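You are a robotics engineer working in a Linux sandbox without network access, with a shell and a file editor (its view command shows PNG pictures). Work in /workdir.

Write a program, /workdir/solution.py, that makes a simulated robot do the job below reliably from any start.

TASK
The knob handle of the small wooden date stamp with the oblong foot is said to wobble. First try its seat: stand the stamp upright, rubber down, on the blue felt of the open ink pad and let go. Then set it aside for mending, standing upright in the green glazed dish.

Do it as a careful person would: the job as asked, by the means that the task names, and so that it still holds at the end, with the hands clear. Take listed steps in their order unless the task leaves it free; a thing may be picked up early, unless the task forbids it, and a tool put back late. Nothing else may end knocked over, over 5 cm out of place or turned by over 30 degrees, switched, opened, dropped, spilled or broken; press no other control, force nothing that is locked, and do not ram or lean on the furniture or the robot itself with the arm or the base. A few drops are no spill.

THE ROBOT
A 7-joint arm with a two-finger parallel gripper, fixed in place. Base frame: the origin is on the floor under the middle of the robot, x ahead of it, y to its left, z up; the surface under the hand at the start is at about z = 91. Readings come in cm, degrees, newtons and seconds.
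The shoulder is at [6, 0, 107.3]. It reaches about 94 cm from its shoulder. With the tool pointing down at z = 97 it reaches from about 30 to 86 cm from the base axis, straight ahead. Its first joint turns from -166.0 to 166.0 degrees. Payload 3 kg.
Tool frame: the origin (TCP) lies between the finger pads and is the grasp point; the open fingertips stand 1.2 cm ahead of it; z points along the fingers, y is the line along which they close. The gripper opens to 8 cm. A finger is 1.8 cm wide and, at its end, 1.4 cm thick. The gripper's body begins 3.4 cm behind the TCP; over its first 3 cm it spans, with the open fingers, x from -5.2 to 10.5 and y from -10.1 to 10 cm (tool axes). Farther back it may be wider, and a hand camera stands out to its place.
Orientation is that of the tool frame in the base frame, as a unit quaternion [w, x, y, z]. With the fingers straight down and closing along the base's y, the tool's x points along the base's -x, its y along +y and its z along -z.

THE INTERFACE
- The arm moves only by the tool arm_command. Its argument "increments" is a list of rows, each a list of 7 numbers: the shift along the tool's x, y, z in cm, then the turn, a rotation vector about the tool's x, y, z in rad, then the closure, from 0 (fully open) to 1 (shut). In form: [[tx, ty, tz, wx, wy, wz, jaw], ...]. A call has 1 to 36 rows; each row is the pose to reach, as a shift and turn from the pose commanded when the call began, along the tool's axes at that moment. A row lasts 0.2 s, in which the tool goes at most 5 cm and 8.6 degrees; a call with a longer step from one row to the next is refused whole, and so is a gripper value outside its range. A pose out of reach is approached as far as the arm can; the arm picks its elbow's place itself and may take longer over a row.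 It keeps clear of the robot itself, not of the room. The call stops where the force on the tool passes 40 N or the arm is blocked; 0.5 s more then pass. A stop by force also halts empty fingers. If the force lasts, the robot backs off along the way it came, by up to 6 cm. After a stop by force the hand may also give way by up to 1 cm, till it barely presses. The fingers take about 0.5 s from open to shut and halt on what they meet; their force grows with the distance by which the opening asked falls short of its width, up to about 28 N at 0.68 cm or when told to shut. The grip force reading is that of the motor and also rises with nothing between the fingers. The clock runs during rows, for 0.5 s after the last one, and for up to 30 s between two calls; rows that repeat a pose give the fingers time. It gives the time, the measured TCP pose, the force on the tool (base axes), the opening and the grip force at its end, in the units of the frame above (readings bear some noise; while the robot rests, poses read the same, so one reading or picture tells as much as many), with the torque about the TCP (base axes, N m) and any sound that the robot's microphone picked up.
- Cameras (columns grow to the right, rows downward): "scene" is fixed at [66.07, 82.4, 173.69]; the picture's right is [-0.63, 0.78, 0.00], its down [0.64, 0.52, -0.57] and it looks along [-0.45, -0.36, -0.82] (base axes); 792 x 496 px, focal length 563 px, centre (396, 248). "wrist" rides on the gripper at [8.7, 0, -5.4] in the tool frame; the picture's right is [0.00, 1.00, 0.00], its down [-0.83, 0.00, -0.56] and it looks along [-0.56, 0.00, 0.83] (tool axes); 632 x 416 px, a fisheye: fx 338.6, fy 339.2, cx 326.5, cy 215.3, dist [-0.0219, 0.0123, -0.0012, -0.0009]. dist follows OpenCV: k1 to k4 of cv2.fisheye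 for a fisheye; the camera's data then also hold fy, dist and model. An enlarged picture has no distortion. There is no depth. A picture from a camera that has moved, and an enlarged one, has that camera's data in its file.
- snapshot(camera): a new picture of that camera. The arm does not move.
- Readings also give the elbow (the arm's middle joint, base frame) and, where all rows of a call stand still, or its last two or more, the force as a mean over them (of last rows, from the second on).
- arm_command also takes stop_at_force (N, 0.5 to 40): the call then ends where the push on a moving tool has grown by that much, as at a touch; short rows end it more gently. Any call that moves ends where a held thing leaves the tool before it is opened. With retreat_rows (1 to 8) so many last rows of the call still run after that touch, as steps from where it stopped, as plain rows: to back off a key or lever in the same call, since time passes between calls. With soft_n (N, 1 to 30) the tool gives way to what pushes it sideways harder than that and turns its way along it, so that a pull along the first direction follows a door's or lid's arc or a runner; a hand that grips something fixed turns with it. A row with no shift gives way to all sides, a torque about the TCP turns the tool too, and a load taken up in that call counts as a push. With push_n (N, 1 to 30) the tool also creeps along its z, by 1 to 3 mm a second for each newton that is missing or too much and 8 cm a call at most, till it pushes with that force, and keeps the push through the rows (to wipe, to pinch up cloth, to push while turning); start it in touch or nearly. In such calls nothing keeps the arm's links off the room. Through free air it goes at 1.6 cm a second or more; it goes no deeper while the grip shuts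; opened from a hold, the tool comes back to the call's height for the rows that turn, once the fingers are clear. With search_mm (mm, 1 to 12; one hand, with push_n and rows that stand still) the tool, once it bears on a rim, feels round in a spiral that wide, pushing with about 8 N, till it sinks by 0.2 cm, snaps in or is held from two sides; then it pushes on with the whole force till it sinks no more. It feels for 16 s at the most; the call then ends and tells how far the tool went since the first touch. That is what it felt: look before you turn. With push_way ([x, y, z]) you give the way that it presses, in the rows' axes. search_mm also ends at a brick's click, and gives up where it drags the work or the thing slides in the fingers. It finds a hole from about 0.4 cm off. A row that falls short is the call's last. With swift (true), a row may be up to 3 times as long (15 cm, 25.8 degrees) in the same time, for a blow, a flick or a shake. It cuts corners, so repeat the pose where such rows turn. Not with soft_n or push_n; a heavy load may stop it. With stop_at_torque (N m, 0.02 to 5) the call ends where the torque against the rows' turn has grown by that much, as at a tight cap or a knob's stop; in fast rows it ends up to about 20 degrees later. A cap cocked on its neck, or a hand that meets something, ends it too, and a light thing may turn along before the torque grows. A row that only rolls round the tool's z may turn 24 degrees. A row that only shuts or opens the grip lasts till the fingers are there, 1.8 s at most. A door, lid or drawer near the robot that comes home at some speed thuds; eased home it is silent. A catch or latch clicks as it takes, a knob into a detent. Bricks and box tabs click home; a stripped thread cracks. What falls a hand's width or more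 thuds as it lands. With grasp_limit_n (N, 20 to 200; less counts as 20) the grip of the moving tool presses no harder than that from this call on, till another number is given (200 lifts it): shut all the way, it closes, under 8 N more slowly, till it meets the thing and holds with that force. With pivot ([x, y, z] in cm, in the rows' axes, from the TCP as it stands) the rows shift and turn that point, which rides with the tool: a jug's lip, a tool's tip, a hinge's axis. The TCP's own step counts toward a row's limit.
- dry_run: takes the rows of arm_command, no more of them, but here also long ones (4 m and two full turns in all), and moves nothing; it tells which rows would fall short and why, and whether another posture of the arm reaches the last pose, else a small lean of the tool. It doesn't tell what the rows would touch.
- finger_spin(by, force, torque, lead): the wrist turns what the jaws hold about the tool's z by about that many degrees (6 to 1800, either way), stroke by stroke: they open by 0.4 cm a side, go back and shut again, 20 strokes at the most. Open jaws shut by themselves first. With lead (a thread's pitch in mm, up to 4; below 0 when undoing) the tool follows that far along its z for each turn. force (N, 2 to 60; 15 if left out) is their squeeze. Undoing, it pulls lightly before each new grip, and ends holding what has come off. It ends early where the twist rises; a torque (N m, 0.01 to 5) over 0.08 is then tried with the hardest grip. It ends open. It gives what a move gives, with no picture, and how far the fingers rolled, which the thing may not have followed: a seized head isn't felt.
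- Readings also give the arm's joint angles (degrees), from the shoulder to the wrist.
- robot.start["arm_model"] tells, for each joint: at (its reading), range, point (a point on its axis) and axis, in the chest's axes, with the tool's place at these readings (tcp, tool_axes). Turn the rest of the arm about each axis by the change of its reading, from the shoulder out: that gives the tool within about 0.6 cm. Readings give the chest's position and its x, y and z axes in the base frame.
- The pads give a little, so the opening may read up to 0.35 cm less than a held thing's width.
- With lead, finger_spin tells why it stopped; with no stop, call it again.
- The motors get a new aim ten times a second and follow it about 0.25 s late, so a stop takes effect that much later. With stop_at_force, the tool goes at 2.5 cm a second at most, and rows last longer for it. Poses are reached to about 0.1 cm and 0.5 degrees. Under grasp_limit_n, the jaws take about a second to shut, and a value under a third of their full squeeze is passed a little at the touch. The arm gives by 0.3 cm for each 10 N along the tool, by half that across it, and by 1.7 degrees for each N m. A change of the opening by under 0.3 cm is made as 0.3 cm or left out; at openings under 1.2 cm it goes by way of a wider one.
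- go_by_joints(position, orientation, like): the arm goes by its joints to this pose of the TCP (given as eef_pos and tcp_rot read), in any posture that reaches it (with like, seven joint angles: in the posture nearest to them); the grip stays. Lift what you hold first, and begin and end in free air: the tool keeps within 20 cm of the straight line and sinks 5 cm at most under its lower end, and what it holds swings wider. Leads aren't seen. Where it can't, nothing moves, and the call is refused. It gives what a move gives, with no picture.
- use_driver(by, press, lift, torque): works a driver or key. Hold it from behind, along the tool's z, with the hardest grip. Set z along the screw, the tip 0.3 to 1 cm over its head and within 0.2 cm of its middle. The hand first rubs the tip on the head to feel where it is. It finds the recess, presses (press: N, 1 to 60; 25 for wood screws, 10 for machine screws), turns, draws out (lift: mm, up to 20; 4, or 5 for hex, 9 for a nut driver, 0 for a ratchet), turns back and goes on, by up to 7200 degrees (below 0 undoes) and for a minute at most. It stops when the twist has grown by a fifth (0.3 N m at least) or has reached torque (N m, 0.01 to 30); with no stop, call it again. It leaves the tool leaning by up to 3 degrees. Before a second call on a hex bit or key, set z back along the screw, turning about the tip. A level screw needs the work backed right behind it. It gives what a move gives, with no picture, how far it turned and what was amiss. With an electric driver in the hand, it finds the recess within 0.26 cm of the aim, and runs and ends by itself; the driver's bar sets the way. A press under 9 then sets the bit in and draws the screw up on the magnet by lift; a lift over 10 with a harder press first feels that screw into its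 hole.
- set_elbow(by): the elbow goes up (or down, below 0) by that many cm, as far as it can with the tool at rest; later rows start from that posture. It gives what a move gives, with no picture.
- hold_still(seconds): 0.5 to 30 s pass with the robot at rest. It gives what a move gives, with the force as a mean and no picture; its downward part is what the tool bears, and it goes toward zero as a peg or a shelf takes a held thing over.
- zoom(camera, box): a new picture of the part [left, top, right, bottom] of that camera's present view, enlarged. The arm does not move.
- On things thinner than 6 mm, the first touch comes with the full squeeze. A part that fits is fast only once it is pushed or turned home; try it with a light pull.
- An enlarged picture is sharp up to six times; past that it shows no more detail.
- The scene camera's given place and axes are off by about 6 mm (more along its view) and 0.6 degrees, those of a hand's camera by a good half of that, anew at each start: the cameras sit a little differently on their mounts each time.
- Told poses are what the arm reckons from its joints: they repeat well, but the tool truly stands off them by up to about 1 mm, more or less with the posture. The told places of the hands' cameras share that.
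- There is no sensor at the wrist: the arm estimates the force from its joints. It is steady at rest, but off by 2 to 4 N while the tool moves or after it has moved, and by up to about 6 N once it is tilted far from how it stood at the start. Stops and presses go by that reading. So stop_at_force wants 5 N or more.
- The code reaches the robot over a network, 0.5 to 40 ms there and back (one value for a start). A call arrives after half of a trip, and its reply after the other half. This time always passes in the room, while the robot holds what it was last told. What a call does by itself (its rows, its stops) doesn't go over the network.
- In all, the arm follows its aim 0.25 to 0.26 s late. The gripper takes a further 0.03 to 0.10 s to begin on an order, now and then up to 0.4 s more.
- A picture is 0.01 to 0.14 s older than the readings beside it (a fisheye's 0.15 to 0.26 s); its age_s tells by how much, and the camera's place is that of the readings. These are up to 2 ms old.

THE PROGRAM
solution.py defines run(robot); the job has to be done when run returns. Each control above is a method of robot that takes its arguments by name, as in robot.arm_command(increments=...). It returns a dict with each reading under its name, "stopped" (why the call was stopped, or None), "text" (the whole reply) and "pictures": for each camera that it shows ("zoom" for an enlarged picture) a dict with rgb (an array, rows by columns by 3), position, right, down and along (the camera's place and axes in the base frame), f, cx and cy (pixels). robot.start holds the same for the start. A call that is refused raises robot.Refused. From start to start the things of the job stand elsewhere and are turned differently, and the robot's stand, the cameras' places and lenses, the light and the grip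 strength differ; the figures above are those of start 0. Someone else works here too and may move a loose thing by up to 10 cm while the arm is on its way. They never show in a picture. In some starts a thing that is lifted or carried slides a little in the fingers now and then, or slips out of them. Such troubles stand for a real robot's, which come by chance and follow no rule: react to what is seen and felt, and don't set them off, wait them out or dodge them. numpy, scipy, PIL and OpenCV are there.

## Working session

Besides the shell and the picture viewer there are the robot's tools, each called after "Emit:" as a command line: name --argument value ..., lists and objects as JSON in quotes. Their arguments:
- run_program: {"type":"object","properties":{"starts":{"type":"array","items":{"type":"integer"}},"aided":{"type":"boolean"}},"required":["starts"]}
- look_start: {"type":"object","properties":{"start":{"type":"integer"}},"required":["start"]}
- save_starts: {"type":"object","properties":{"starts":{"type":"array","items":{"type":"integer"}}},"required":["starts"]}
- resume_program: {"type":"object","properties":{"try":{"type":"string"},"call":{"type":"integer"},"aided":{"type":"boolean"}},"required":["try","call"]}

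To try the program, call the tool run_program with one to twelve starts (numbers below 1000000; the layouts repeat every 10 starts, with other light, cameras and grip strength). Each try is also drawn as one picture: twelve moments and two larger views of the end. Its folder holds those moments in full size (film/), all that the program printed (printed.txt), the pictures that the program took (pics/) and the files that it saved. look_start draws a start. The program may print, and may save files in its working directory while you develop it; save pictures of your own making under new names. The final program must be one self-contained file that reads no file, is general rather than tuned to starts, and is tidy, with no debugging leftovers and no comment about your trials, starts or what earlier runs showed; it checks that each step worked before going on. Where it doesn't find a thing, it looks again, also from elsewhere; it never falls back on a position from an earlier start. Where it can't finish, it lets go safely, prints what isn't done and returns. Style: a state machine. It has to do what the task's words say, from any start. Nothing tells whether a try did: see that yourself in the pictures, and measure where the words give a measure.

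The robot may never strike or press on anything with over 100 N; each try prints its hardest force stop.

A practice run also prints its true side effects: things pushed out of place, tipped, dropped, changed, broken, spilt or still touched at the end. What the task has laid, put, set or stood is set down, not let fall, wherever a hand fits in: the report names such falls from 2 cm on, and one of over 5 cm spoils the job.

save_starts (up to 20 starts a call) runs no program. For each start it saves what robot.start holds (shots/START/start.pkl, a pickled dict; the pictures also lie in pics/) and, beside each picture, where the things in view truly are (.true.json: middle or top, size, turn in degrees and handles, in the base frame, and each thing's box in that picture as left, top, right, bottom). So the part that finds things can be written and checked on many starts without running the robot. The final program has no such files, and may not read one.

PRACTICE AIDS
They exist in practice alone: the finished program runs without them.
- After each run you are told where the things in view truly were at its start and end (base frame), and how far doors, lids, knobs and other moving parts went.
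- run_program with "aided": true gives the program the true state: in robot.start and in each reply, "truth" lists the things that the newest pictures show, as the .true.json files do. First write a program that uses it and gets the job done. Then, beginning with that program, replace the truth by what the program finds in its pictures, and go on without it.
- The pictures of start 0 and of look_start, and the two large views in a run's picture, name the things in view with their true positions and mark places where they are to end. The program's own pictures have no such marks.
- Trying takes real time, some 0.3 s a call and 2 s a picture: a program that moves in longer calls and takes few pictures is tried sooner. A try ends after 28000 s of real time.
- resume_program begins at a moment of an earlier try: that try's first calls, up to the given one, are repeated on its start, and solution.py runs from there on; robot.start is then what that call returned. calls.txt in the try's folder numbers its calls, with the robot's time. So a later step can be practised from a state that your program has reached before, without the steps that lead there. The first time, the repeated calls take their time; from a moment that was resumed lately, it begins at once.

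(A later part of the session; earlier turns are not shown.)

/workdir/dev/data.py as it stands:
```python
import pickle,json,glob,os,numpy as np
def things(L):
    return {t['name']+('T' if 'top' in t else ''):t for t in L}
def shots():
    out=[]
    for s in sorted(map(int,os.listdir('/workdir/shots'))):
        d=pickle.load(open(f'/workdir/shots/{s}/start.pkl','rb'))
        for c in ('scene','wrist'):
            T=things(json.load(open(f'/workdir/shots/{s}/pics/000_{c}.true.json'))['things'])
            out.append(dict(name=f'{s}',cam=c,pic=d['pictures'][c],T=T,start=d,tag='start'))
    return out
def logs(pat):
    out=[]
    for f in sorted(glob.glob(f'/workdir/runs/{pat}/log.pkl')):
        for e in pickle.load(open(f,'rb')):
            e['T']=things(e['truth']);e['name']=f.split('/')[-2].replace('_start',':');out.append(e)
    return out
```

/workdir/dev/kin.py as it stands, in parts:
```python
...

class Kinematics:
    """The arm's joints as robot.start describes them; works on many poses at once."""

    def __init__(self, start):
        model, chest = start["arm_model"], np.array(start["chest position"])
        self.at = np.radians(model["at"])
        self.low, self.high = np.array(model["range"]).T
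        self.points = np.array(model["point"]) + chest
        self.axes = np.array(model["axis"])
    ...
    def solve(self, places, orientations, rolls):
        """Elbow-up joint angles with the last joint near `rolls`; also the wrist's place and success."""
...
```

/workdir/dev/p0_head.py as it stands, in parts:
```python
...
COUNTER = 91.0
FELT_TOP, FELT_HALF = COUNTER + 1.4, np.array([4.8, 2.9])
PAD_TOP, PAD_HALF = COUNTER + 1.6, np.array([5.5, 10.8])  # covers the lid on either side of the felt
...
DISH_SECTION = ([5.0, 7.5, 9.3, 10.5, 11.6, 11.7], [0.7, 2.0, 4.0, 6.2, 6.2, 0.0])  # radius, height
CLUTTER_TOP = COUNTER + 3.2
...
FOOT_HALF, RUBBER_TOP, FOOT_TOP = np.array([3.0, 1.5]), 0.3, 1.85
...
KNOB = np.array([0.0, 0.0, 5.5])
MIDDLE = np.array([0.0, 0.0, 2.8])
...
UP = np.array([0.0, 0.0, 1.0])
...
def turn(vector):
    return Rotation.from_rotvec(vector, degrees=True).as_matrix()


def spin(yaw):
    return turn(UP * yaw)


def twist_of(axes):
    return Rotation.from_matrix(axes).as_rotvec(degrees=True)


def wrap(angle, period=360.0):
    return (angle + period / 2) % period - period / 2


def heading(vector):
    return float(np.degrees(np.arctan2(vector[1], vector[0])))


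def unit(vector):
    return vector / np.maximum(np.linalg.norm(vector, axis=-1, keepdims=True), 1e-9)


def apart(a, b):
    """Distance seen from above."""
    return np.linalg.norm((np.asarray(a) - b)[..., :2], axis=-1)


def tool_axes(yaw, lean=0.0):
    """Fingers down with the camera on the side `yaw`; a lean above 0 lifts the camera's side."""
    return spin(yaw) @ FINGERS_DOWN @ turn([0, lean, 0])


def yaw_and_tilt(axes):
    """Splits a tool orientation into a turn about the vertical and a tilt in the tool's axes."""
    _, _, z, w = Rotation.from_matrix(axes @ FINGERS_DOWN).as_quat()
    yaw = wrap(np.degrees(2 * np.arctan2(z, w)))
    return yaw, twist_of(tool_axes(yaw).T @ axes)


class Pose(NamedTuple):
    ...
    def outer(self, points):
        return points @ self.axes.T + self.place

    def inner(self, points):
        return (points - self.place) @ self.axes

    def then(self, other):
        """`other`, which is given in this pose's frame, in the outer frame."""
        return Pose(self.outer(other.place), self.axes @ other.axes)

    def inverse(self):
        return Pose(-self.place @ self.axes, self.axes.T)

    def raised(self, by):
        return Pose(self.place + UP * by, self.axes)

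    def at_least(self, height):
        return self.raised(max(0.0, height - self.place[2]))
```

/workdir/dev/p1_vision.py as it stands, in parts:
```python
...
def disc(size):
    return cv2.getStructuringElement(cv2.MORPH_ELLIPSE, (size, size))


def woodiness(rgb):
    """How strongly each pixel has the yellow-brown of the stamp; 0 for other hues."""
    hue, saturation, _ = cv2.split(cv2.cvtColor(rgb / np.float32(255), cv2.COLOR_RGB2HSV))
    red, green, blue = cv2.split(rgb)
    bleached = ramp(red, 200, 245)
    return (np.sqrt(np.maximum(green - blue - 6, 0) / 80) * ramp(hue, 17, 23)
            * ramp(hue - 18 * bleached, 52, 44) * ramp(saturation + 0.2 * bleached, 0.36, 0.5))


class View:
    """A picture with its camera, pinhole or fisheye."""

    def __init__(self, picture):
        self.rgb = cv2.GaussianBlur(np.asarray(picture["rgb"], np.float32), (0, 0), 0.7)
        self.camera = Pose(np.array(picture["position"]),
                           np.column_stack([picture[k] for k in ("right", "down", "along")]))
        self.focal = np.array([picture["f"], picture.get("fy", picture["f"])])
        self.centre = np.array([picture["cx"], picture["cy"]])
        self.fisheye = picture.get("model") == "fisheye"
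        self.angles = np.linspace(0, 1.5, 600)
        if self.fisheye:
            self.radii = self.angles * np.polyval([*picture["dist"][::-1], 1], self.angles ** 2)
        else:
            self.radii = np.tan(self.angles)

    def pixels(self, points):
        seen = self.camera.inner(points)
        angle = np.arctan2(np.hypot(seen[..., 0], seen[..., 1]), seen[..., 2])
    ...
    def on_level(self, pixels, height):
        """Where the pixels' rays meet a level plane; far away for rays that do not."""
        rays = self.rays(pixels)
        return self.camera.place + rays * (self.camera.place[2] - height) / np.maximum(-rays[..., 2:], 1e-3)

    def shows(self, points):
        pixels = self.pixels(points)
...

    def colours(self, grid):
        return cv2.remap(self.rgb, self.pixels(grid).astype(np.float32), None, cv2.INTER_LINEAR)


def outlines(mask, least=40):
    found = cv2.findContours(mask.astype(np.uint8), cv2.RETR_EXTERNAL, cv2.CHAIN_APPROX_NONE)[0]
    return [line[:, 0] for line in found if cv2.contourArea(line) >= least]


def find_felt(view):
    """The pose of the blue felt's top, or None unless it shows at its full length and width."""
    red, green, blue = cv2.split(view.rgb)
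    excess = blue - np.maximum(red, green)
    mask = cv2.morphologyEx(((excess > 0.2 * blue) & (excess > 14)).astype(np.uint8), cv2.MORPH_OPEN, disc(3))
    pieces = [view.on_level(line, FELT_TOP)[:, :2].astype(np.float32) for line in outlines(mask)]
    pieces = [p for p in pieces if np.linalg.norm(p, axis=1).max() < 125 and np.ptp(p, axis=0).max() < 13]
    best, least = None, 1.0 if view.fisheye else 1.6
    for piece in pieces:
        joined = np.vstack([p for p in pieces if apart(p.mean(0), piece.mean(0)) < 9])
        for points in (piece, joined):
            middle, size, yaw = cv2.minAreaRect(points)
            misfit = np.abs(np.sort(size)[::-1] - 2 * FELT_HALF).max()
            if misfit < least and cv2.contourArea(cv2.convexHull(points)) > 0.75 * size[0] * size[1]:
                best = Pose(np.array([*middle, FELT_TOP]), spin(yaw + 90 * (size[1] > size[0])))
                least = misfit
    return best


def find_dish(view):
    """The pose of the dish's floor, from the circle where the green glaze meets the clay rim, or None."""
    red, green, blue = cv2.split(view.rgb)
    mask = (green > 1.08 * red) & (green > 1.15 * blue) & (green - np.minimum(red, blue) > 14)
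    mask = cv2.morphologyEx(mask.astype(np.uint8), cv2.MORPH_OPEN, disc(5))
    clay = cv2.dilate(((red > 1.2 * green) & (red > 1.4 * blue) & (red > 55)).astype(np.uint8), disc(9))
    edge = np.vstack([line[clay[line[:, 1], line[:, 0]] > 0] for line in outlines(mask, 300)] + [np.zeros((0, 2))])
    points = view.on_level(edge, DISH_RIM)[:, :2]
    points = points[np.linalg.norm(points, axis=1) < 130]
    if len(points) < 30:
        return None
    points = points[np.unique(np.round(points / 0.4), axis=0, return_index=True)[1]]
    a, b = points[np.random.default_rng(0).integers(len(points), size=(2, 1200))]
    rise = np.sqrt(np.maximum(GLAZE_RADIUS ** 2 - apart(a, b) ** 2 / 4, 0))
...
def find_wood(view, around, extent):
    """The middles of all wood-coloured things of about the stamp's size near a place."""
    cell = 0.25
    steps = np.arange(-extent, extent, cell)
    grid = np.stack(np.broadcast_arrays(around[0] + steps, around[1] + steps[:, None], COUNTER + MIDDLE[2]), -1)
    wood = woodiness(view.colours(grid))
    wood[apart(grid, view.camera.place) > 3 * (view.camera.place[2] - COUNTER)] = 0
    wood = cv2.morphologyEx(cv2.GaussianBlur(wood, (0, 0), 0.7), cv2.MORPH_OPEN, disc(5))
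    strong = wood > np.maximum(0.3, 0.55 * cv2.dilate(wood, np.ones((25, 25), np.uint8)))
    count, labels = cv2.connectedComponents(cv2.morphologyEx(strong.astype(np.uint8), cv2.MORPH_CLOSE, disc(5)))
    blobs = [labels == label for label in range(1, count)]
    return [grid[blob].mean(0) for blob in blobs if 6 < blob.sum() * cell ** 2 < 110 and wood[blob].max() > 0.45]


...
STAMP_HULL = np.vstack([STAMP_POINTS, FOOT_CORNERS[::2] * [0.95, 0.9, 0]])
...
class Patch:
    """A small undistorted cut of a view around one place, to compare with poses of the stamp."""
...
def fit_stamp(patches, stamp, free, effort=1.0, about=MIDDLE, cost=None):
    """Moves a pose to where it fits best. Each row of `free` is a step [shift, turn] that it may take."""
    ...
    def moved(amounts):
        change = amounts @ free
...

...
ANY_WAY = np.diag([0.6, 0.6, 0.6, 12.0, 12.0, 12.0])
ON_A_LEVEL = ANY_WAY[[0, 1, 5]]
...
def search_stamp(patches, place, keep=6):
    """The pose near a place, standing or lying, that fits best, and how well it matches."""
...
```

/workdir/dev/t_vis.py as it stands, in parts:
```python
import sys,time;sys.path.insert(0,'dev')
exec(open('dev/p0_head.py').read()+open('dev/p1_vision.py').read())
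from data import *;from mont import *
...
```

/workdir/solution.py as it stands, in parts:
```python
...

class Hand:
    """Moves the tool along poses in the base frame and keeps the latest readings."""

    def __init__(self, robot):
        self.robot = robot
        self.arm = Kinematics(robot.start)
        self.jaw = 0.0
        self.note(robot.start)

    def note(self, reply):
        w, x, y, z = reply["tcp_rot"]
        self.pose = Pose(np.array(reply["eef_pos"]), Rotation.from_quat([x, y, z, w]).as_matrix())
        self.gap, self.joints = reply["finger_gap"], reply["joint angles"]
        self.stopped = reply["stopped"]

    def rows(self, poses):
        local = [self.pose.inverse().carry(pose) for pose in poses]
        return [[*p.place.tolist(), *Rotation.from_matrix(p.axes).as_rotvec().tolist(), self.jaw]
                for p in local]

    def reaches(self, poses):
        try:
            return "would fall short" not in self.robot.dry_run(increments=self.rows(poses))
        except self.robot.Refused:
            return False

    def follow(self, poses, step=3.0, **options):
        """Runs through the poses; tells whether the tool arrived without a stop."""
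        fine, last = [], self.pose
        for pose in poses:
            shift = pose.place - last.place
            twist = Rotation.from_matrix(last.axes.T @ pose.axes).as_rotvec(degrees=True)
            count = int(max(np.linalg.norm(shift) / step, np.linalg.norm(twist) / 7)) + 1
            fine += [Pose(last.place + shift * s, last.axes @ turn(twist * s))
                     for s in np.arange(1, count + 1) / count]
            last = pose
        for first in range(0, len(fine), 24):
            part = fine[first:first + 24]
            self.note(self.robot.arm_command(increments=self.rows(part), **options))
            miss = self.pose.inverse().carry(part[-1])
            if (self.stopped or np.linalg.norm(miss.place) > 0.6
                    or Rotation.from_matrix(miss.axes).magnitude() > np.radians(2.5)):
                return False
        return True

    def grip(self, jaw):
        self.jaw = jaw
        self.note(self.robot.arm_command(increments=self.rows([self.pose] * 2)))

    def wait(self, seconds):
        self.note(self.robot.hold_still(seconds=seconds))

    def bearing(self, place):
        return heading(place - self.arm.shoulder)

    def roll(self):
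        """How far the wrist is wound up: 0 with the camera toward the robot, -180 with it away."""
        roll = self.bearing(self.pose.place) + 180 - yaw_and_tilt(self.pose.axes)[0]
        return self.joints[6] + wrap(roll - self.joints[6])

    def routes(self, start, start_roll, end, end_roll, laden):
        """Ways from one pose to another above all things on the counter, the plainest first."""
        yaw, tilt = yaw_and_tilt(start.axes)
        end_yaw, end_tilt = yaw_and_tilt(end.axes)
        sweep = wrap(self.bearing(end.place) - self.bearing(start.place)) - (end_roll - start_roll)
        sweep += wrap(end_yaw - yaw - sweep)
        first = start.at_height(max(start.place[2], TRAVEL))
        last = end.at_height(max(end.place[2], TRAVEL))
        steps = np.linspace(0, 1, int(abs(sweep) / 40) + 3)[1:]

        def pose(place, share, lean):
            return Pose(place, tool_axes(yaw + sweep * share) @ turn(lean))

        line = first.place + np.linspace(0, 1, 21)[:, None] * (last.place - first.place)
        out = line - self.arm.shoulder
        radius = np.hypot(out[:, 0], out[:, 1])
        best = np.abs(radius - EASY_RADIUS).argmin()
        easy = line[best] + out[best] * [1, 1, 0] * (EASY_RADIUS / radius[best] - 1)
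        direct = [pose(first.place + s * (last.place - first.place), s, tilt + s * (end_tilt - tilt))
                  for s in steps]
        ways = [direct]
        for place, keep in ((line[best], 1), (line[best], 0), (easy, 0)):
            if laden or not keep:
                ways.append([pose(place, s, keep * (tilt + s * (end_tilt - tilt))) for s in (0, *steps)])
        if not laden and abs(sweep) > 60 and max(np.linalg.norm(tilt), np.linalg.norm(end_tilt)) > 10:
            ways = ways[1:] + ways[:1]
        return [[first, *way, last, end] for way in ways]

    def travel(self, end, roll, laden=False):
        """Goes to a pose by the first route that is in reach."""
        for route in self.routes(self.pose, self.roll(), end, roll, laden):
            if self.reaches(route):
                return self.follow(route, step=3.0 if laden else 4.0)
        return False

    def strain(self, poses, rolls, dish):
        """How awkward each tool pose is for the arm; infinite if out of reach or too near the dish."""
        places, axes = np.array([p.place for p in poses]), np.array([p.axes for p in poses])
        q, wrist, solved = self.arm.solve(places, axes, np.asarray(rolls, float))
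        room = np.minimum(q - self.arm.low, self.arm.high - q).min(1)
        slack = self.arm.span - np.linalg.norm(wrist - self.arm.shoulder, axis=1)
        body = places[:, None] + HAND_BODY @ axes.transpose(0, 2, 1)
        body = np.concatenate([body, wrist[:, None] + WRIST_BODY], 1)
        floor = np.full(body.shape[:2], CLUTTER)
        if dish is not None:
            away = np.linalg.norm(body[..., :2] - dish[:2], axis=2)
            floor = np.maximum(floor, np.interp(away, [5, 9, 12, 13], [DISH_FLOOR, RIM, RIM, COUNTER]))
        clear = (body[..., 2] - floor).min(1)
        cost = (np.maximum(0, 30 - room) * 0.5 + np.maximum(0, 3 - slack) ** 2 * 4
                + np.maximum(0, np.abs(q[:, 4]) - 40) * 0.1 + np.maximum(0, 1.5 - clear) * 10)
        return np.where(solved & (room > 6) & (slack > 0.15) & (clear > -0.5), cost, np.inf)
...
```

```bash
cd /workdir; python - <<'E'
s=open('dev/p1_vision.py').read()
s=s.replace('''class View:
    """A picture with its camera, pinhole or fisheye."""

    def __init__(self, picture):
        self.rgb = cv2.GaussianBlur(np.asarray(picture["rgb"], np.float32), (0, 0), 0.7)
        self.camera = Pose(np.array(picture["position"]),
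                           np.column_stack([picture[k] for k in ("right", "down", "along")]))
        self.focal = np.array([picture["f"], picture.get("fy", picture["f"])])
        self.centre = np.array([picture["cx"], picture["cy"]])
        self.fisheye = picture.get("model") == "fisheye"
''','''def colour_cast(rgb):
    """The tint of the brightest greyish pixels, which mostly show the white robot."""
    pixels = rgb.reshape(-1, 3)
    pixels = pixels[(pixels.max(1) < 250) & (pixels.min(1) > 0.6 * pixels.max(1) + 10)]
    if len(pixels) < 200:
        return np.ones(3, np.float32)
    pixels = pixels[pixels.min(1) >= np.percentile(pixels.min(1), 85)]
    return np.clip(np.median(pixels / pixels[:, 1:2], 0), 0.8, 1.3)


class View:
    """A picture with its camera, pinhole or fisheye; `mount` corrects the camera's told pose."""

    def __init__(self, picture, mount=Pose(np.zeros(3), np.eye(3))):
        self.fisheye = picture.get("model") == "fisheye"
        rgb = cv2.GaussianBlur(np.asarray(picture["rgb"], np.float32), (0, 0), 0.7)
        self.rgb = rgb / colour_cast(rgb[-len(rgb) // 6:] if self.fisheye else rgb)
        self.told = Pose(np.array(picture["position"]),
                         np.column_stack([picture[k] for k in ("right", "down", "along")]))
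        self.camera = self.told.then(mount)
        self.focal = np.array([picture["f"], picture.get("fy", picture["f"])])
        self.centre = np.array([picture["cx"], picture["cy"]])
''')
s=s.replace('''        rays = self.rays(pixels)
        return self.camera.place + rays * (self.camera.place[2] - height) / np.maximum(-rays[..., 2:], 1e-3)
''','''        return meet_level(self.camera.place, self.rays(pixels), height)
''')
s=s.replace('''        """Where the pixels' rays meet a level plane; far away for rays that do not."""
''','')
s=s.replace('''def woodiness(rgb):''','''def meet_level(eye, rays, height):
    """Where rays meet a level plane; far away for those that do not."""
    return eye + rays * (eye[2] - height) / np.maximum(-rays[..., 2:], 1e-3)


def level_grid(around, extent, cell, height):
    steps = np.arange(-extent, extent, cell)
    return np.stack(np.broadcast_arrays(around[0] + steps, around[1] + steps[:, None], height), -1)


def woodiness(rgb):''')
s=s.replace('''None, cv2.INTER_LINEAR)

''','''None, cv2.INTER_LINEAR)

    def blank(self, points):
        """Paints out what lies behind the points' outline."""
        cv2.fillConvexPoly(self.rgb, cv2.convexHull(self.pixels(points).astype(np.int32)), (0, 0, 0))


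def find_mount(first, second, around):
    """The hand camera's offset on its mount that makes the counter's specks agree in two views, or None."""
    grid = level_grid(around, 16, 0.1, COUNTER)
    maps = []
    for view in (first, second):
        grey = np.log(view.colours(grid)[..., 1] + 20)
        specks = cv2.GaussianBlur(grey, (0, 0), 1) - cv2.GaussianBlur(grey, (0, 0), 6)
        maps.append(np.clip(128 + 200 * specks, 0, 255).astype(np.uint8))
    shared = cv2.erode((first.shows(grid) & second.shows(grid)).astype(np.uint8), disc(31))
    corners = cv2.goodFeaturesToTrack(maps[0], 400, 0.03, 8, mask=shared)
    if corners is None:
        return None
    there = cv2.calcOpticalFlowPyrLK(maps[0], maps[1], corners, None, winSize=(31, 31), maxLevel=2)[0]
    back = cv2.calcOpticalFlowPyrLK(maps[1], maps[0], there, None, winSize=(31, 31), maxLevel=2)[0]
    sure = (np.linalg.norm(back - corners, axis=-1) < 0.5) & (np.linalg.norm(there - corners, axis=-1) < 20)
    if sure.sum() < 60:
        return None
    rays = [view.camera.inner(grid[0, 0] + np.pad(spots[sure] * 0.1, ((0, 0), (0, 1))))
            for view, spots in ((first, corners), (second, there))]
    spread = np.array([0.3, 0.3, 0.5, 0.4, 0.4, 0.4])

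    def misses(offset):
        cameras = [view.told.then(Pose(offset[:3], turn(offset[3:]))) for view in (first, second)]
        a, b = [meet_level(camera.place, ray @ camera.axes.T, COUNTER) for camera, ray in zip(cameras, rays)]
        return (a - b)[:, :2]

    offset = np.zeros(6)
    for scale in (0.4, 0.15, 0.06):
        offset = least_squares(lambda o: np.r_[misses(o).ravel(), 0.05 * o / spread], offset,
                               loss="cauchy", f_scale=scale).x
    if (np.linalg.norm(misses(offset), axis=1) < 0.1).sum() < 50 or np.abs(offset / spread).max() > 4:
        return None
    return Pose(offset[:3], turn(offset[3:]))

''',1)
s=s.replace('''    mask = cv2.morphologyEx(((excess > 0.2 * blue) & (excess > 14)).astype(np.uint8), cv2.MORPH_OPEN, disc(3))
''','''    mask = (excess > 0.2 * blue) & (excess > np.maximum(14, 0.4 * cv2.dilate(excess, disc(7))))
    mask = cv2.morphologyEx(mask.astype(np.uint8), cv2.MORPH_OPEN, disc(3))
''')
s=s.replace("1.0 if view.fisheye else 1.6","0.9 if view.fisheye else 2.0")
s=s.replace('''    cell = 0.25
    steps = np.arange(-extent, extent, cell)
    grid = np.stack(np.broadcast_arrays(around[0] + steps, around[1] + steps[:, None], COUNTER + MIDDLE[2]), -1)
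''','''    cell = 0.25
    grid = level_grid(around, extent, cell, COUNTER + MIDDLE[2])
''')
open('dev/p1_vision.py','w').write(s)

k=open('dev/kin.py').read()
k=k[k.index('class Kinematics'):]
open('dev/p2_hand.py','w').write('''

# ---------------------------------------------------------------- the arm

OPEN, PALM = 8.0, -3.4                     # the widest gap; where the gripper's body begins on the tool's z
HIGH, LOW = COUNTER + 14.0, COUNTER + 10.0  # tool heights at which a held stamp clears the dish / all else
EASY_RADIUS = 58.0                         # the wrist turns freely at this distance from the shoulder
PALM_POINTS = np.array(list(product((-5.2, -2.5, 0, 2.5, 5, 7.5, 10.5), np.linspace(-10, 10, 9), [PALM])))
WRIST_POINTS = np.array([[0, 0, -7.0], [5, 0, -5], [-5, 0, -5], [0, 5, -5], [0, -5, -5]])


def finger_points(gap):
    """The corners of both fingers in the tool frame."""
    finger = np.array([[x, gap / 2 + y, z] for x in (-0.9, 0.9)
                       for y, z in ((0, 1.2), (1.4, 1.2), (0, PALM), (3.0, -2.0))])
    return np.array([finger, finger * [1, -1, 1]])


'''+k+'''

class Hand:
    """Moves the tool along poses in the base frame and keeps the latest readings."""

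    def __init__(self, robot):
        self.robot = robot
        self.arm = Kinematics(robot.start)
        self.jaw = 0.0
        self.note(robot.start)

    def note(self, reply):
        w, x, y, z = reply["tcp_rot"]
        self.pose = Pose(np.array(reply["eef_pos"]), Rotation.from_quat([x, y, z, w]).as_matrix())
        self.gap, self.joints, self.stopped = reply["finger_gap"], reply["joint angles"], reply["stopped"]

    @property
    def laden(self):
        return self.jaw == 1 and self.gap > 0.8

    def fingers(self):
        return self.pose.outer(finger_points(self.gap))

    def rows(self, poses):
        """The poses as rows from the present one; turns run on past half a circle."""
        rows, last = [], np.zeros(3)
        for pose in poses:
            local = self.pose.inverse().then(pose)
            twist = np.radians(twist_of(local.axes))
            last = min(twist, twist - 2 * np.pi * unit(twist), key=lambda v: np.linalg.norm(v - last))
            rows.append([*local.place.tolist(), *last.tolist(), self.jaw])
        return rows

    def reaches(self, poses):
        try:
            return "would fall short" not in self.robot.dry_run(increments=self.rows(poses))
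        except self.robot.Refused:
            return False

    def follow(self, poses, step=3.0, **options):
        """Runs through the poses, `step` cm a row; tells whether the tool arrived without a stop."""
        fine, last = [], self.pose
        for pose in poses:
            shift, twist = pose.place - last.place, twist_of(last.axes.T @ pose.axes)
            count = int(max(np.linalg.norm(shift) / step, np.linalg.norm(twist) / 7)) + 1
            fine += [Pose(last.place + shift * s, last.axes @ turn(twist * s))
                     for s in np.arange(1, count + 1) / count]
            last = pose
        for first in range(0, len(fine), 24):
            part = fine[first:first + 24]
            try:
                self.note(self.robot.arm_command(increments=self.rows(part), **options))
            except self.robot.Refused:
                return False
            miss = self.pose.inverse().then(part[-1])
            if self.stopped or np.linalg.norm(miss.place) > 0.7 or np.linalg.norm(twist_of(miss.axes)) > 3:
                return False
        return True

    def set_gap(self, gap):
        if self.jaw != 1 - gap / OPEN:
            self.jaw = 1 - gap / OPEN
            self.note(self.robot.arm_command(increments=self.rows([self.pose] * 2)))

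    def wait(self, seconds):
        self.note(self.robot.hold_still(seconds=seconds))

    def rise(self, height=HIGH):
        return self.pose.place[2] > height - 0.3 or self.follow([self.pose.at_least(height)], step=2.0)

    def lower_to_touch(self, pose):
        """Creeps down onto the support expected at `pose`; tells whether it was felt there."""
        for force in (5, 6, 7):
            before = self.pose.place[2]
            self.follow([pose.raised(-0.9)], step=0.12, stop_at_force=force)
            height = self.pose.place[2] - pose.place[2]
            if not self.stopped or not self.laden:
                return False
            if height < 0.3 or before - self.pose.place[2] < 0.15:
                return height < 0.9
        return False

    def bearing(self, place):
        return heading(place - self.arm.shoulder)

    def roll_at(self, pose, near=-45.0):
        """How far the wrist is wound up: 0 with the camera toward the robot, -180 with it away."""
        return near + wrap(self.bearing(pose.place) + 180 - yaw_and_tilt(pose.axes)[0] - near)

    @property
    def roll(self):
        return self.roll_at(self.pose, self.joints[6])

    def routes(self, end, height):
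        """Ways to a pose that stay above `height`: straight, or turning where the wrist is freest."""
        yaw, tilt = yaw_and_tilt(self.pose.axes)
        end_yaw, end_tilt = yaw_and_tilt(end.axes)
        sweep = wrap(self.bearing(end.place) - self.bearing(self.pose.place)) + self.roll - self.roll_at(end)
        sweep += wrap(end_yaw - yaw - sweep)
        first, last = self.pose.at_least(height), end.at_least(height)
        shares = np.linspace(0, 1, int(abs(sweep) / 30) + 4)

        def posed(place, share, tilted=1):
            return Pose(place, tool_axes(yaw + sweep * share) @ turn(tilted * (tilt + share * (end_tilt - tilt))))

        line = np.linspace(first.place, last.place, 21)
        radii = apart(line, self.arm.shoulder)
        middle = line[np.abs(radii - EASY_RADIUS).argmin()]
        outward = (middle - self.arm.shoulder) * [1, 1, 0]
        easy = middle - outward + unit(outward) * EASY_RADIUS + UP * max(0.0, HIGH - middle[2])
        ways = [[posed(first.place + s * (last.place - first.place), s) for s in shares[1:]],
                [posed(middle, s) for s in shares],
                [posed(middle, s, 0) for s in shares],
                [posed(easy, s, 0) for s in shares]]
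        if not self.laden and abs(sweep) > 60 and max(np.linalg.norm(tilt), np.linalg.norm(end_tilt)) > 10:
            ways = ways[2:] + ways[:2]
        return [[first, *way, last, end] for way in ways]

    def travel(self, end, height=HIGH):
        """Goes to a pose by the first route that is in reach; tells whether the tool arrived."""
        for route in self.routes(end, height):
            if self.reaches(route):
                return self.follow(route, step=3.0 if self.laden else 4.0)
        return False

    def strain(self, poses, ground, gap):
        """How awkward each tool pose is; infinite where it is out of reach or meets the `ground`."""
        places, axes = np.array([p.place for p in poses]), np.array([p.axes for p in poses])
        joints, wrist, solved = self.arm.solve(places, axes, [self.roll_at(p) for p in poses])
        room = np.minimum(joints - self.arm.low, self.arm.high - joints).min(1)
        slack = self.arm.span - np.linalg.norm(wrist - self.arm.shoulder, axis=1)
        body, tips = [places[:, None] + points @ axes.transpose(0, 2, 1)
                      for points in (PALM_POINTS, finger_points(gap).reshape(-1, 3))]
        body_clear, tips_clear = [(points[..., 2] - ground(points)).min(1)
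                                  for points in (np.hstack([body, wrist[:, None] + WRIST_POINTS]), tips)]
        cost = (0.5 * np.maximum(0, 30 - room) + 4 * np.maximum(0, 3 - slack) ** 2
                + 0.1 * np.maximum(0, np.abs(joints[:, 4]) - 40) + 10 * np.maximum(0, 1.5 - body_clear))
        return np.where(solved & (room > 6) & (slack > 0.2) & (body_clear > 0) & (tips_clear > 0.1), cost, np.inf)
''')
E
cat > dev/p3_job.py <<'E'


# ---------------------------------------------------------------- ways to hold and to place the stamp

STANDING = 8.0       # tilt up to which the stamp counts as upright
GOOD_MATCH = 0.66
LEANS = (0, 12, 20, 28, 35, 42, 48, 54)
# Which way is up in the stamp's frame as it is let go on the counter, each with a cost. Tipped a
# little it rocks onto its rubber; laid flat it has to be taken once more.
UPS = [(UP, 0)] + [(turn(np.multiply(tip, side)) @ UP, cost) for side in (1, -1) for tip, cost in (
    ([13, 0, 0], 12), ([0, 14, 0], 6), ([0, 27, 0], 14), ([91, 0, 0], 100), ([0, 113, 0], 100))]


class Hold(NamedTuple):
    tool: Pose
    width: float
    gap: float
    cost: float


def knob_hold(stamp, yaw, lean, short=0.0):
    axes = tool_axes(yaw, lean)
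    return Hold(Pose(stamp.outer(KNOB) - short * axes[:, 2], axes), 2.7, OPEN, abs(lean) + 10 * short)


def standing_holds(stamp):
    return [knob_hold(stamp, yaw, lean) for yaw in range(0, 360, 10) for lean in LEANS]


def fallen_holds(stamp):
    """By the knob, leaning along the handle so that the hand can tip the stamp up; or across the foot."""
    along = heading(stamp.axes[:, 2])
    yaws = range(0, 360, 30) if stamp.tilt < 35 else (along, along + 180)
    holds = [knob_hold(stamp, yaw, lean, short)._replace(gap=5.5, cost=0.1 * abs(lean) + 10 * short)
             for yaw in yaws for lean in (-15, 0, 12, 24, 32, 38, 43) for short in (0, 0.25, 0.5)]
    edge = int(abs(stamp.axes[2, 1]) < abs(stamp.axes[2, 0]))
    upward = stamp.axes[:, 1 - edge] * np.sign(stamp.axes[2, 1 - edge])
    width = 2 * FOOT_HALF[edge]
    for side, lean, depth in product((1, -1), (-12, 0, 12, 24, 36), (0.8, 0.3, -0.1)):
        across = stamp.axes[:, edge] * side
        down = unit(across * across[2] - UP)
        axes = np.column_stack([np.cross(across, down), across, down]) @ turn([0, lean, 0])
        place = stamp.outer(UP * (RUBBER_TOP + FOOT_TOP) / 2) + upward * (FOOT_HALF[1 - edge] - depth)
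        holds.append(Hold(Pose(place, axes), width, min(OPEN, width + 2.8), 10 + 0.3 * abs(lean) - 5 * depth))
    return [hold for hold in holds if hold.tool.inner(stamp.outer(STAMP_HULL))[:, 2].min() > PALM + 0.3]


def resting(axes, spot):
    """The stamp, turned like `axes`, touching the counter with its middle over `spot`."""
    place = np.array([*(spot - axes @ MIDDLE)[:2], COUNTER - (STAMP_HULL @ axes[2]).min()])
    return Pose(place, axes)


# ---------------------------------------------------------------- the job

class State(Enum):
    SURVEY = auto()
    INSPECT = auto()
    PICK = auto()
    CARRY = auto()
    SET_DOWN = auto()
    SLIPPED = auto()
    DONE = auto()
    GIVE_UP = auto()


class Job:
    """The state machine. Each state is a method that returns the next state."""

    FINDERS = {"felt": find_felt, "dish": find_dish}

    def __init__(self, robot):
        self.robot, self.hand = robot, Hand(robot)
        self.lens = self.hand.pose.inverse().then(View(robot.start["pictures"]["wrist"]).told)
        self.mount = None                          # the hand camera's correction, once measured
        self.places = {"felt": None, "dish": None}
        self.from_afar = {}                        # where the scene camera last saw them
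        self.seen_close = set()
        self.others = []                           # wooden things other than the stamp
        self.leads, self.rejected = [], []         # where the stamp may be, and where it was not
        self.lookouts = self.round_of_lookouts()
        self.stamp = self.home = None
        self.held = None                           # the stamp in the tool frame
        self.hold_point = KNOB                     # where the fingers are on the stamp
        self.failed_holds = []
        self.goal = None                           # "felt", "dish" or "counter"
        self.put = None                            # the tool's pose for letting go
        self.released_on = None
        self.seat_tried = False
        self.attempts = 0
        self.trouble = "too many attempts"

    def run(self):
        state = State.SURVEY
        for _ in range(150):
            if state in (State.DONE, State.GIVE_UP):
                break
            state = getattr(self, state.name.lower())()
        if state is State.DONE:
            print("Done: the stamp stood free on the felt and now stands in the dish.")
        else:
            self.give_up()

    # ---- looking

    def round_of_lookouts(self):
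        return [self.hand.arm.shoulder * [1, 1, 0] + spin(bearing) @ [radius, 0, COUNTER]
                for radius, bearings in ((58, (50, 85, 15, -20)), (78, (0, 25, 50, 75, 100)))
                for bearing in bearings]

    def scene_view(self):
        """A picture from the fixed camera; shifts the felt and the dish if it shows them moved."""
        view = View(self.robot.snapshot(camera="scene")["pictures"]["scene"])
        for name, finder in self.FINDERS.items():
            found, before = finder(view), self.from_afar.get(name)
            if found is None:
                continue
            self.from_afar[name] = found
            known = self.places[name]
            if known is None or (apart(found.place, known.place) > 5 if before is None
                                 else apart(found.place, before.place) > 2):
                self.places[name] = found
                self.seen_close.discard(name)
        return view

    def wrist_view(self):
        picture = self.robot.snapshot(camera="wrist")["pictures"]["wrist"]
        return View(picture) if self.mount is None else View(picture, self.mount)

    def measure(self, view, name):
        """Takes the felt's or the dish's place from a near view; tells whether it showed there."""
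        found = self.FINDERS[name](view)
        if found is None or apart(found.place, view.camera.place) > 1.2 * (view.camera.place[2] - found.place[2]):
            return False
        if self.places[name] is not None and apart(found.place, self.places[name].place) > 5:
            self.from_afar.pop(name, None)
        self.places[name] = found
        self.seen_close.add(name)
        return True

    def look_at(self, place, distance, unlike=None):
        """Aims the hand camera at a place, from another side than the view `unlike`; None if it can't."""
        sight = Pose(self.lens.outer(unit(np.array([0, -0.09, 1])) * distance), np.eye(3))
        poses, costs = [], []
        for yaw, lean in product(range(0, 360, 15), (-20, 0, 15, 30, 45)):
            pose = Pose(place, tool_axes(yaw, lean)).then(sight.inverse()).at_least(HIGH)
            parallax = 90.0 if unlike is None else np.degrees(np.arccos(np.clip(
                unit(pose.outer(self.lens.place) - place) @ unit(unlike.camera.place - place), -1, 1)))
            poses.append(pose)
            costs.append(abs(lean) + 0.05 * abs(self.hand.roll_at(pose) - self.hand.roll) + 4 * max(0, 38 - parallax))
        costs += self.hand.strain(poses, self.ground, OPEN)
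        for i in np.argsort(costs)[:4]:
            if np.isfinite(costs[i]) and self.hand.travel(poses[i]):
                self.hand.wait(0.5)
                return self.wrist_view()
        return None

    def note_leads(self, view, around, extent):
        """Lists the wooden things in a view, the likeliest to be the stamp first."""
        known = [self.stamp] if self.stamp else [pose for pose in self.places.values() if pose]
        expected = np.mean([pose.place for pose in known or [self.hand.pose]], 0)
        blobs = [blob for blob in find_wood(view, around, extent)
                 if 25 < apart(blob, self.hand.arm.shoulder) < 98 and -50 < self.hand.bearing(blob) < 125]
        self.others = [other for other in self.others if view.fisheye and apart(other, around) > extent] + blobs
        ranked = [(search_stamp([Patch(view, blob)], blob, keep=1)[1] - 0.003 * apart(blob, expected), blob)
                  for blob in blobs if not any(apart(blob, place) < 4 for place in self.rejected)]
        self.leads += [blob for _, blob in sorted(ranked, key=lambda pair: -pair[0])[:3]]

    def stamp_unmoved(self):
        """Whether a new picture still shows the stamp where it was measured."""
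        patch = Patch(self.wrist_view(), self.stamp.outer(MIDDLE), self.hand.fingers())
        seen = fit_stamp([patch], self.stamp, ON_A_LEVEL, 0.6)[0]
        return patch.match(seen) > 0.5 and apart(seen.outer(KNOB), self.stamp.outer(KNOB)) < 0.7

    def measure_held(self, view):
        """Follows the stamp as it slides in the fingers; tells whether it shows there."""
        expected = self.hand.pose.then(self.held)
        patch = Patch(view, expected.outer(MIDDLE), self.hand.fingers())

        def unlikeliness(pose):
            slide = (pose.outer(self.hold_point) - expected.outer(self.hold_point)) @ self.hand.pose.axes
            twist = twist_of(expected.axes.T @ pose.axes)
            return 0.01 * np.linalg.norm(np.r_[slide / [0.3, 0.15, 0.2], twist / 8])

        def fit(twist):
            axes = turn(twist) @ expected.axes
            start = Pose(expected.outer(self.hold_point) - axes @ self.hold_point, axes)
            return fit_stamp([patch], start, 0.4 * ANY_WAY, 0.6, self.hold_point, unlikeliness)

        fits = [fit(np.zeros(3))]
        if patch.match(fits[0][0]) < 0.75:
            fits += [fit(axis * angle) for axis in (self.hand.pose.axes[:, 1], expected.axes[:, 2])
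                     for angle in (-40, -20, 20, 40)]
        seen = max(fits, key=lambda pair: pair[1])[0]
        if patch.match(seen) < 0.45:
            return False
        self.held = self.hand.pose.inverse().then(seen)
        return True

    # ---- planning

    def ground(self, points):
        """The height of what stands on the counter under the points."""
        height = np.full(points.shape[:-1], COUNTER)
        felt, dish = self.places["felt"], self.places["dish"]
        if felt:
            height[(np.abs(felt.inner(points)[..., :2]) < PAD_HALF + 0.3).all(-1)] = PAD_TOP
        for other in self.others:
            height[apart(points, other) < 3.2] = CLUTTER_TOP
        if dish:
            height = np.maximum(height, COUNTER + np.interp(apart(points, dish.place), *DISH_SECTION))
        return height

    def free_spots(self):
        """Clear places on the counter, between the pad, the dish and where the stamp first stood."""
        felt, dish = self.places["felt"].place, self.places["dish"].place
        spots = np.array([self.home + a * (felt - self.home) + b * (dish - self.home)
                          for a, b in product(np.arange(0, 0.8, 0.08), repeat=2) if a + b < 1])
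        cost = (3 * np.maximum(0, 25 - apart(spots, dish)) + 3 * np.maximum(0, 18 - apart(spots, felt))
                + 0.4 * np.abs(apart(spots, self.hand.arm.shoulder) - EASY_RADIUS)
                + 0.2 * apart(spots, self.stamp.place))
        for other in self.others:
            cost += 6 * np.maximum(0, 11 - apart(spots, other))
        chosen = []
        for i in np.argsort(cost):
            if len(chosen) < 3 and all(apart(spots[i], spot) > 5 for spot, _ in chosen):
                chosen.append((spots[i], cost[i]))
        return chosen

    def targets(self, stamp):
        """The poses in which the stamp may be let go at the present goal, each with a cost."""
        if self.goal == "felt":
            felt = self.places["felt"]
            return [(Pose(felt.place, spin(felt.yaw + half + skew)), abs(skew))
                    for half in (0, 180) for skew in (0, -6, 6, -12, 12)]
        if self.goal == "dish":
            return [(Pose(self.places["dish"].place, spin(stamp.yaw + yaw)), 0) for yaw in range(0, 360, 10)]
        targets, flat, spots = [], [], self.free_spots()
        for up, cost in UPS:
            tip = Rotation.align_vectors(UP, stamp.axes @ up)[0]
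            lying = up[2] < 0.5
            if np.degrees(tip.magnitude()) < (45 if lying else stamp.tilt + 1):
                (flat if lying else targets).extend(
                    (resting(spin(yaw) @ tip.as_matrix() @ stamp.axes, spot), cost + spot_cost)
                    for yaw in range(0, 360, 20) for spot, spot_cost in spots)
        if flat:
            next_holds = [knob_hold(pose, heading(pose.axes[:, 2]) + 180, 40, 0.6).tool for pose, _ in flat]
            strains = self.hand.strain(next_holds, self.ground, 5.5)
            targets += [(pose, cost + 2 * strain) for (pose, cost), strain in zip(flat, strains) if strain < np.inf]
        return targets

    def visit_strain(self, poses, gap):
        """The strain of coming down on each pose from above."""
        both = self.hand.strain(poses + [pose.at_least(HIGH) for pose in poses], self.ground, gap)
        return both.reshape(2, -1).max(0)

    def best_put(self, held, targets, roll, gap):
        """The cheapest tool pose that brings a stamp held so to one of the targets, and its cost."""
        poses = [pose.then(held.inverse()) for pose, _ in targets]
        costs = self.visit_strain(poses, gap) + [
            cost + 0.04 * abs(self.hand.roll_at(pose) - roll) for pose, (_, cost) in zip(poses, targets)]
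        return poses[costs.argmin()], costs.min()

    def best_hold(self):
        """The hold that is easiest both here and at the goal, or None."""
        holds = standing_holds(self.stamp) if self.stamp.tilt < STANDING else fallen_holds(self.stamp)
        targets = self.targets(self.stamp)
        if not holds or not targets:
            return None
        costs = np.array([hold.cost + 0.02 * abs(self.hand.roll_at(hold.tool) - self.hand.roll) for hold in holds])
        for gap in {hold.gap for hold in holds}:
            group = [i for i, hold in enumerate(holds) if hold.gap == gap]
            costs[group] += self.visit_strain([holds[i].tool for i in group], gap)
        for failed in self.failed_holds:
            costs += [60 * (np.linalg.norm(hold.tool.place - failed.place) < 1.5
                            and np.linalg.norm(twist_of(failed.axes.T @ hold.tool.axes)) < 25) for hold in holds]
        best, least = None, np.inf
        for i in np.argsort(costs):
            if costs[i] >= least:
                break
            hold = holds[i]
            held = hold.tool.inverse().then(self.stamp)
            total = costs[i] + self.best_put(held, targets, self.hand.roll_at(hold.tool), hold.gap)[1]
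            if total < least:
                best, least = hold, total
        return best

    def carry_height(self, start, end):
        """Just above the low things where the way stays well off the dish, else above the dish."""
        way = np.linspace(start, end, 20)
        return LOW if self.goal == "felt" and apart(way, self.places["dish"].place).min() > 19 else HIGH

    def stands_on(self, name):
        """Whether the stamp stands upright, its whole foot on the felt or on the dish's floor."""
        support = self.places[name]
        foot = support.inner(self.stamp.outer(STAMP_HULL[-4:]))
        inside = np.abs(foot[:, :2]) < FELT_HALF + 0.15 if name == "felt" else np.hypot(*foot.T[:2]) < 5.5
        return self.stamp.tilt < STANDING and inside.all() and abs(foot[:, 2].mean()) < 0.8

    # ---- the states

    def survey(self):
        """Finds the felt, the dish and what may be the stamp; looks from elsewhere for what is missing."""
        self.hand.rise()
        self.hand.set_gap(OPEN)
        scene = self.scene_view()
        if not self.leads:
            self.note_leads(scene, self.hand.arm.shoulder, 100)
        for name in ("dish", "felt"):
            if self.places[name] and name not in self.seen_close:
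                view = self.look_at(self.places[name].place, 32)
                if view is None or not self.measure(view, name):
                    self.places[name] = self.places[name] if view is None else None
        if self.leads and all(self.places.values()):
            return State.INSPECT
        if not self.lookouts:
            self.trouble = "not found: " + ", ".join(
                [name for name, pose in self.places.items() if pose is None] + ["stamp"] * (not self.leads))
            return State.GIVE_UP
        lookout = self.lookouts.pop(0)
        if len(self.lookouts) % 4 == 0:
            self.rejected = []
        view = self.look_at(lookout, 38)
        if view:
            for name in self.FINDERS:
                self.measure(view, name)
            if not self.leads:
                self.note_leads(view, lookout, 24)
        return State.SURVEY

    def inspect(self):
        """Measures the likeliest lead from two sides and decides what is to be done with the stamp."""
        self.hand.rise()
        self.hand.set_gap(OPEN)
        lead = self.leads.pop(0)
        views, stamp = self.view_twice(lead), None
        if views:
            stamp, match = search_stamp([Patch(view, blob) for view, blob in views], self.crossing(views))
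        if stamp is None or match < GOOD_MATCH:
            self.rejected.append(views[0][1] if views else lead)
            self.released_on = None
            return State.INSPECT if self.leads else State.SURVEY
        if stamp.tilt < STANDING:
            stamp = Pose(stamp.outer(KNOB) - KNOB, spin(stamp.yaw))
        self.stamp, self.leads, self.rejected = stamp, [], []
        self.home = stamp.place if self.home is None else self.home
        self.lookouts = self.round_of_lookouts()
        view = views[-1][0]
        for name in self.FINDERS:
            any(self.measure(one, name) for one, _ in views)
        view.blank(stamp.outer(MIDDLE + 1.15 * (STAMP_HULL - MIDDLE)))
        self.others = [other for other in self.others if apart(other, lead) > 14 and apart(other, stamp.place) > 14]
        self.others += find_wood(view, stamp.place, 15)

        released_on, self.released_on = self.released_on, None
        if released_on in self.FINDERS and self.stands_on(released_on):
            if released_on == "dish":
                return State.DONE
            self.seat_tried = True
        return State.PICK

    def view_twice(self, place):
        """Two views of the wooden thing nearest to a place, each with the thing's middle in it."""
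        views = []
        for _ in range(4):
            view = self.look_at(place, 28 if views else 22, views[0][0] if views else None)
            blobs = [blob for blob in (find_wood(view, place, 16) if view else [])
                     if views or not any(apart(blob, other) < 3 for other in self.rejected)]
            if not blobs:
                return None
            blob = min(blobs, key=lambda b: apart(b, place))
            views = views + [(view, blob)] if apart(blob, place) < 3.5 else []
            place = blob
            if len(views) == 2:
                if self.mount is None:
                    self.mount = find_mount(views[0][0], view, place)
                    for one, _ in views if self.mount else ():
                        one.camera = one.told.then(self.mount)
                return views
        return None

    @staticmethod
    def crossing(views):
        """The point nearest to the lines of sight."""
        sights = [unit(blob - view.camera.place) for view, blob in views]
        across = [np.eye(3) - np.outer(sight, sight) for sight in sights] + [0.02 * np.eye(3)]
        through = [blob for _, blob in views] + [views[0][1]]
        return np.linalg.solve(sum(across), sum(a @ point for a, point in zip(across, through)))

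    def look_again(self, place):
        self.leads = [np.array([*place[:2], COUNTER + MIDDLE[2]])]
        return State.INSPECT

    def pick(self):
        """Takes the stamp in a way that suits its next place, and lifts it."""
        hand = self.hand
        self.scene_view()
        self.goal = "counter" if self.stamp.tilt >= STANDING else "dish" if self.seat_tried else "felt"
        if self.goal != "counter" and self.goal not in self.seen_close:
            self.look_again(self.stamp.outer(MIDDLE))
            return State.SURVEY
        hold = self.best_hold()
        if hold is None and self.goal != "counter" and self.goal not in self.failed_goals:
            self.failed_goals.add(self.goal)
            self.goal = "counter"
            hold = self.best_hold()
        if hold is None:
            self.trouble = "the arm finds no way to take the stamp there"
            return State.GIVE_UP
        hand.set_gap(hold.gap)
        if not hand.travel(hold.tool.at_least(HIGH)):
            self.failed_holds.append(hold.tool)
            return State.PICK
        if not self.stamp_unmoved():
            return self.look_again(self.stamp.outer(MIDDLE))
        if not (hand.follow([hold.tool.raised(4.0)], step=2.0) and hand.follow([hold.tool], 0.5, stop_at_force=8)):
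            self.failed_holds.append(hold.tool)
            return self.look_again(self.stamp.outer(MIDDLE))
        if not self.stamp_unmoved():
            return self.look_again(self.stamp.outer(MIDDLE))
        hand.set_gap(0)
        if abs(hand.gap - hold.width) > 0.5:
            self.failed_holds.append(hold.tool)
            hand.set_gap(hold.gap)
            return self.look_again(self.stamp.outer(MIDDLE))
        self.held, self.release_gap = hand.pose.inverse().then(self.stamp), hold.gap
        self.hold_point = self.stamp.inner(hand.pose.place)
        self.put, self.attempts = None, 0
        hand.rise(self.carry_height(hand.pose.place, self.places["felt"].place))
        return State.CARRY

    def carry(self):
        """Looks at the goal and the held stamp, then moves a stage nearer: over the goal, then just above it."""
        hand = self.hand
        if not hand.laden:
            return State.SLIPPED
        view = self.wrist_view()
        held_seen = self.measure_held(view)
        goal_seen = self.goal == "counter" or self.measure(view, self.goal)
        over_goal = self.put is not None and apart(hand.pose.place, self.put.place) < 1
        if not goal_seen:
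            self.scene_view()
            if over_goal and self.goal in self.seen_close:
                hand.rise(HIGH + 5)
                if not hand.laden:
                    return State.SLIPPED
                self.measure(self.wrist_view(), self.goal)
                goal_seen = False
        self.attempts += 1
        put, cost = None, np.inf
        targets = self.targets(hand.pose.then(self.held))
        if targets and self.attempts <= 8:
            put, cost = self.best_put(self.held, targets, hand.roll, self.release_gap)
        if cost == np.inf:
            if self.goal == "counter":
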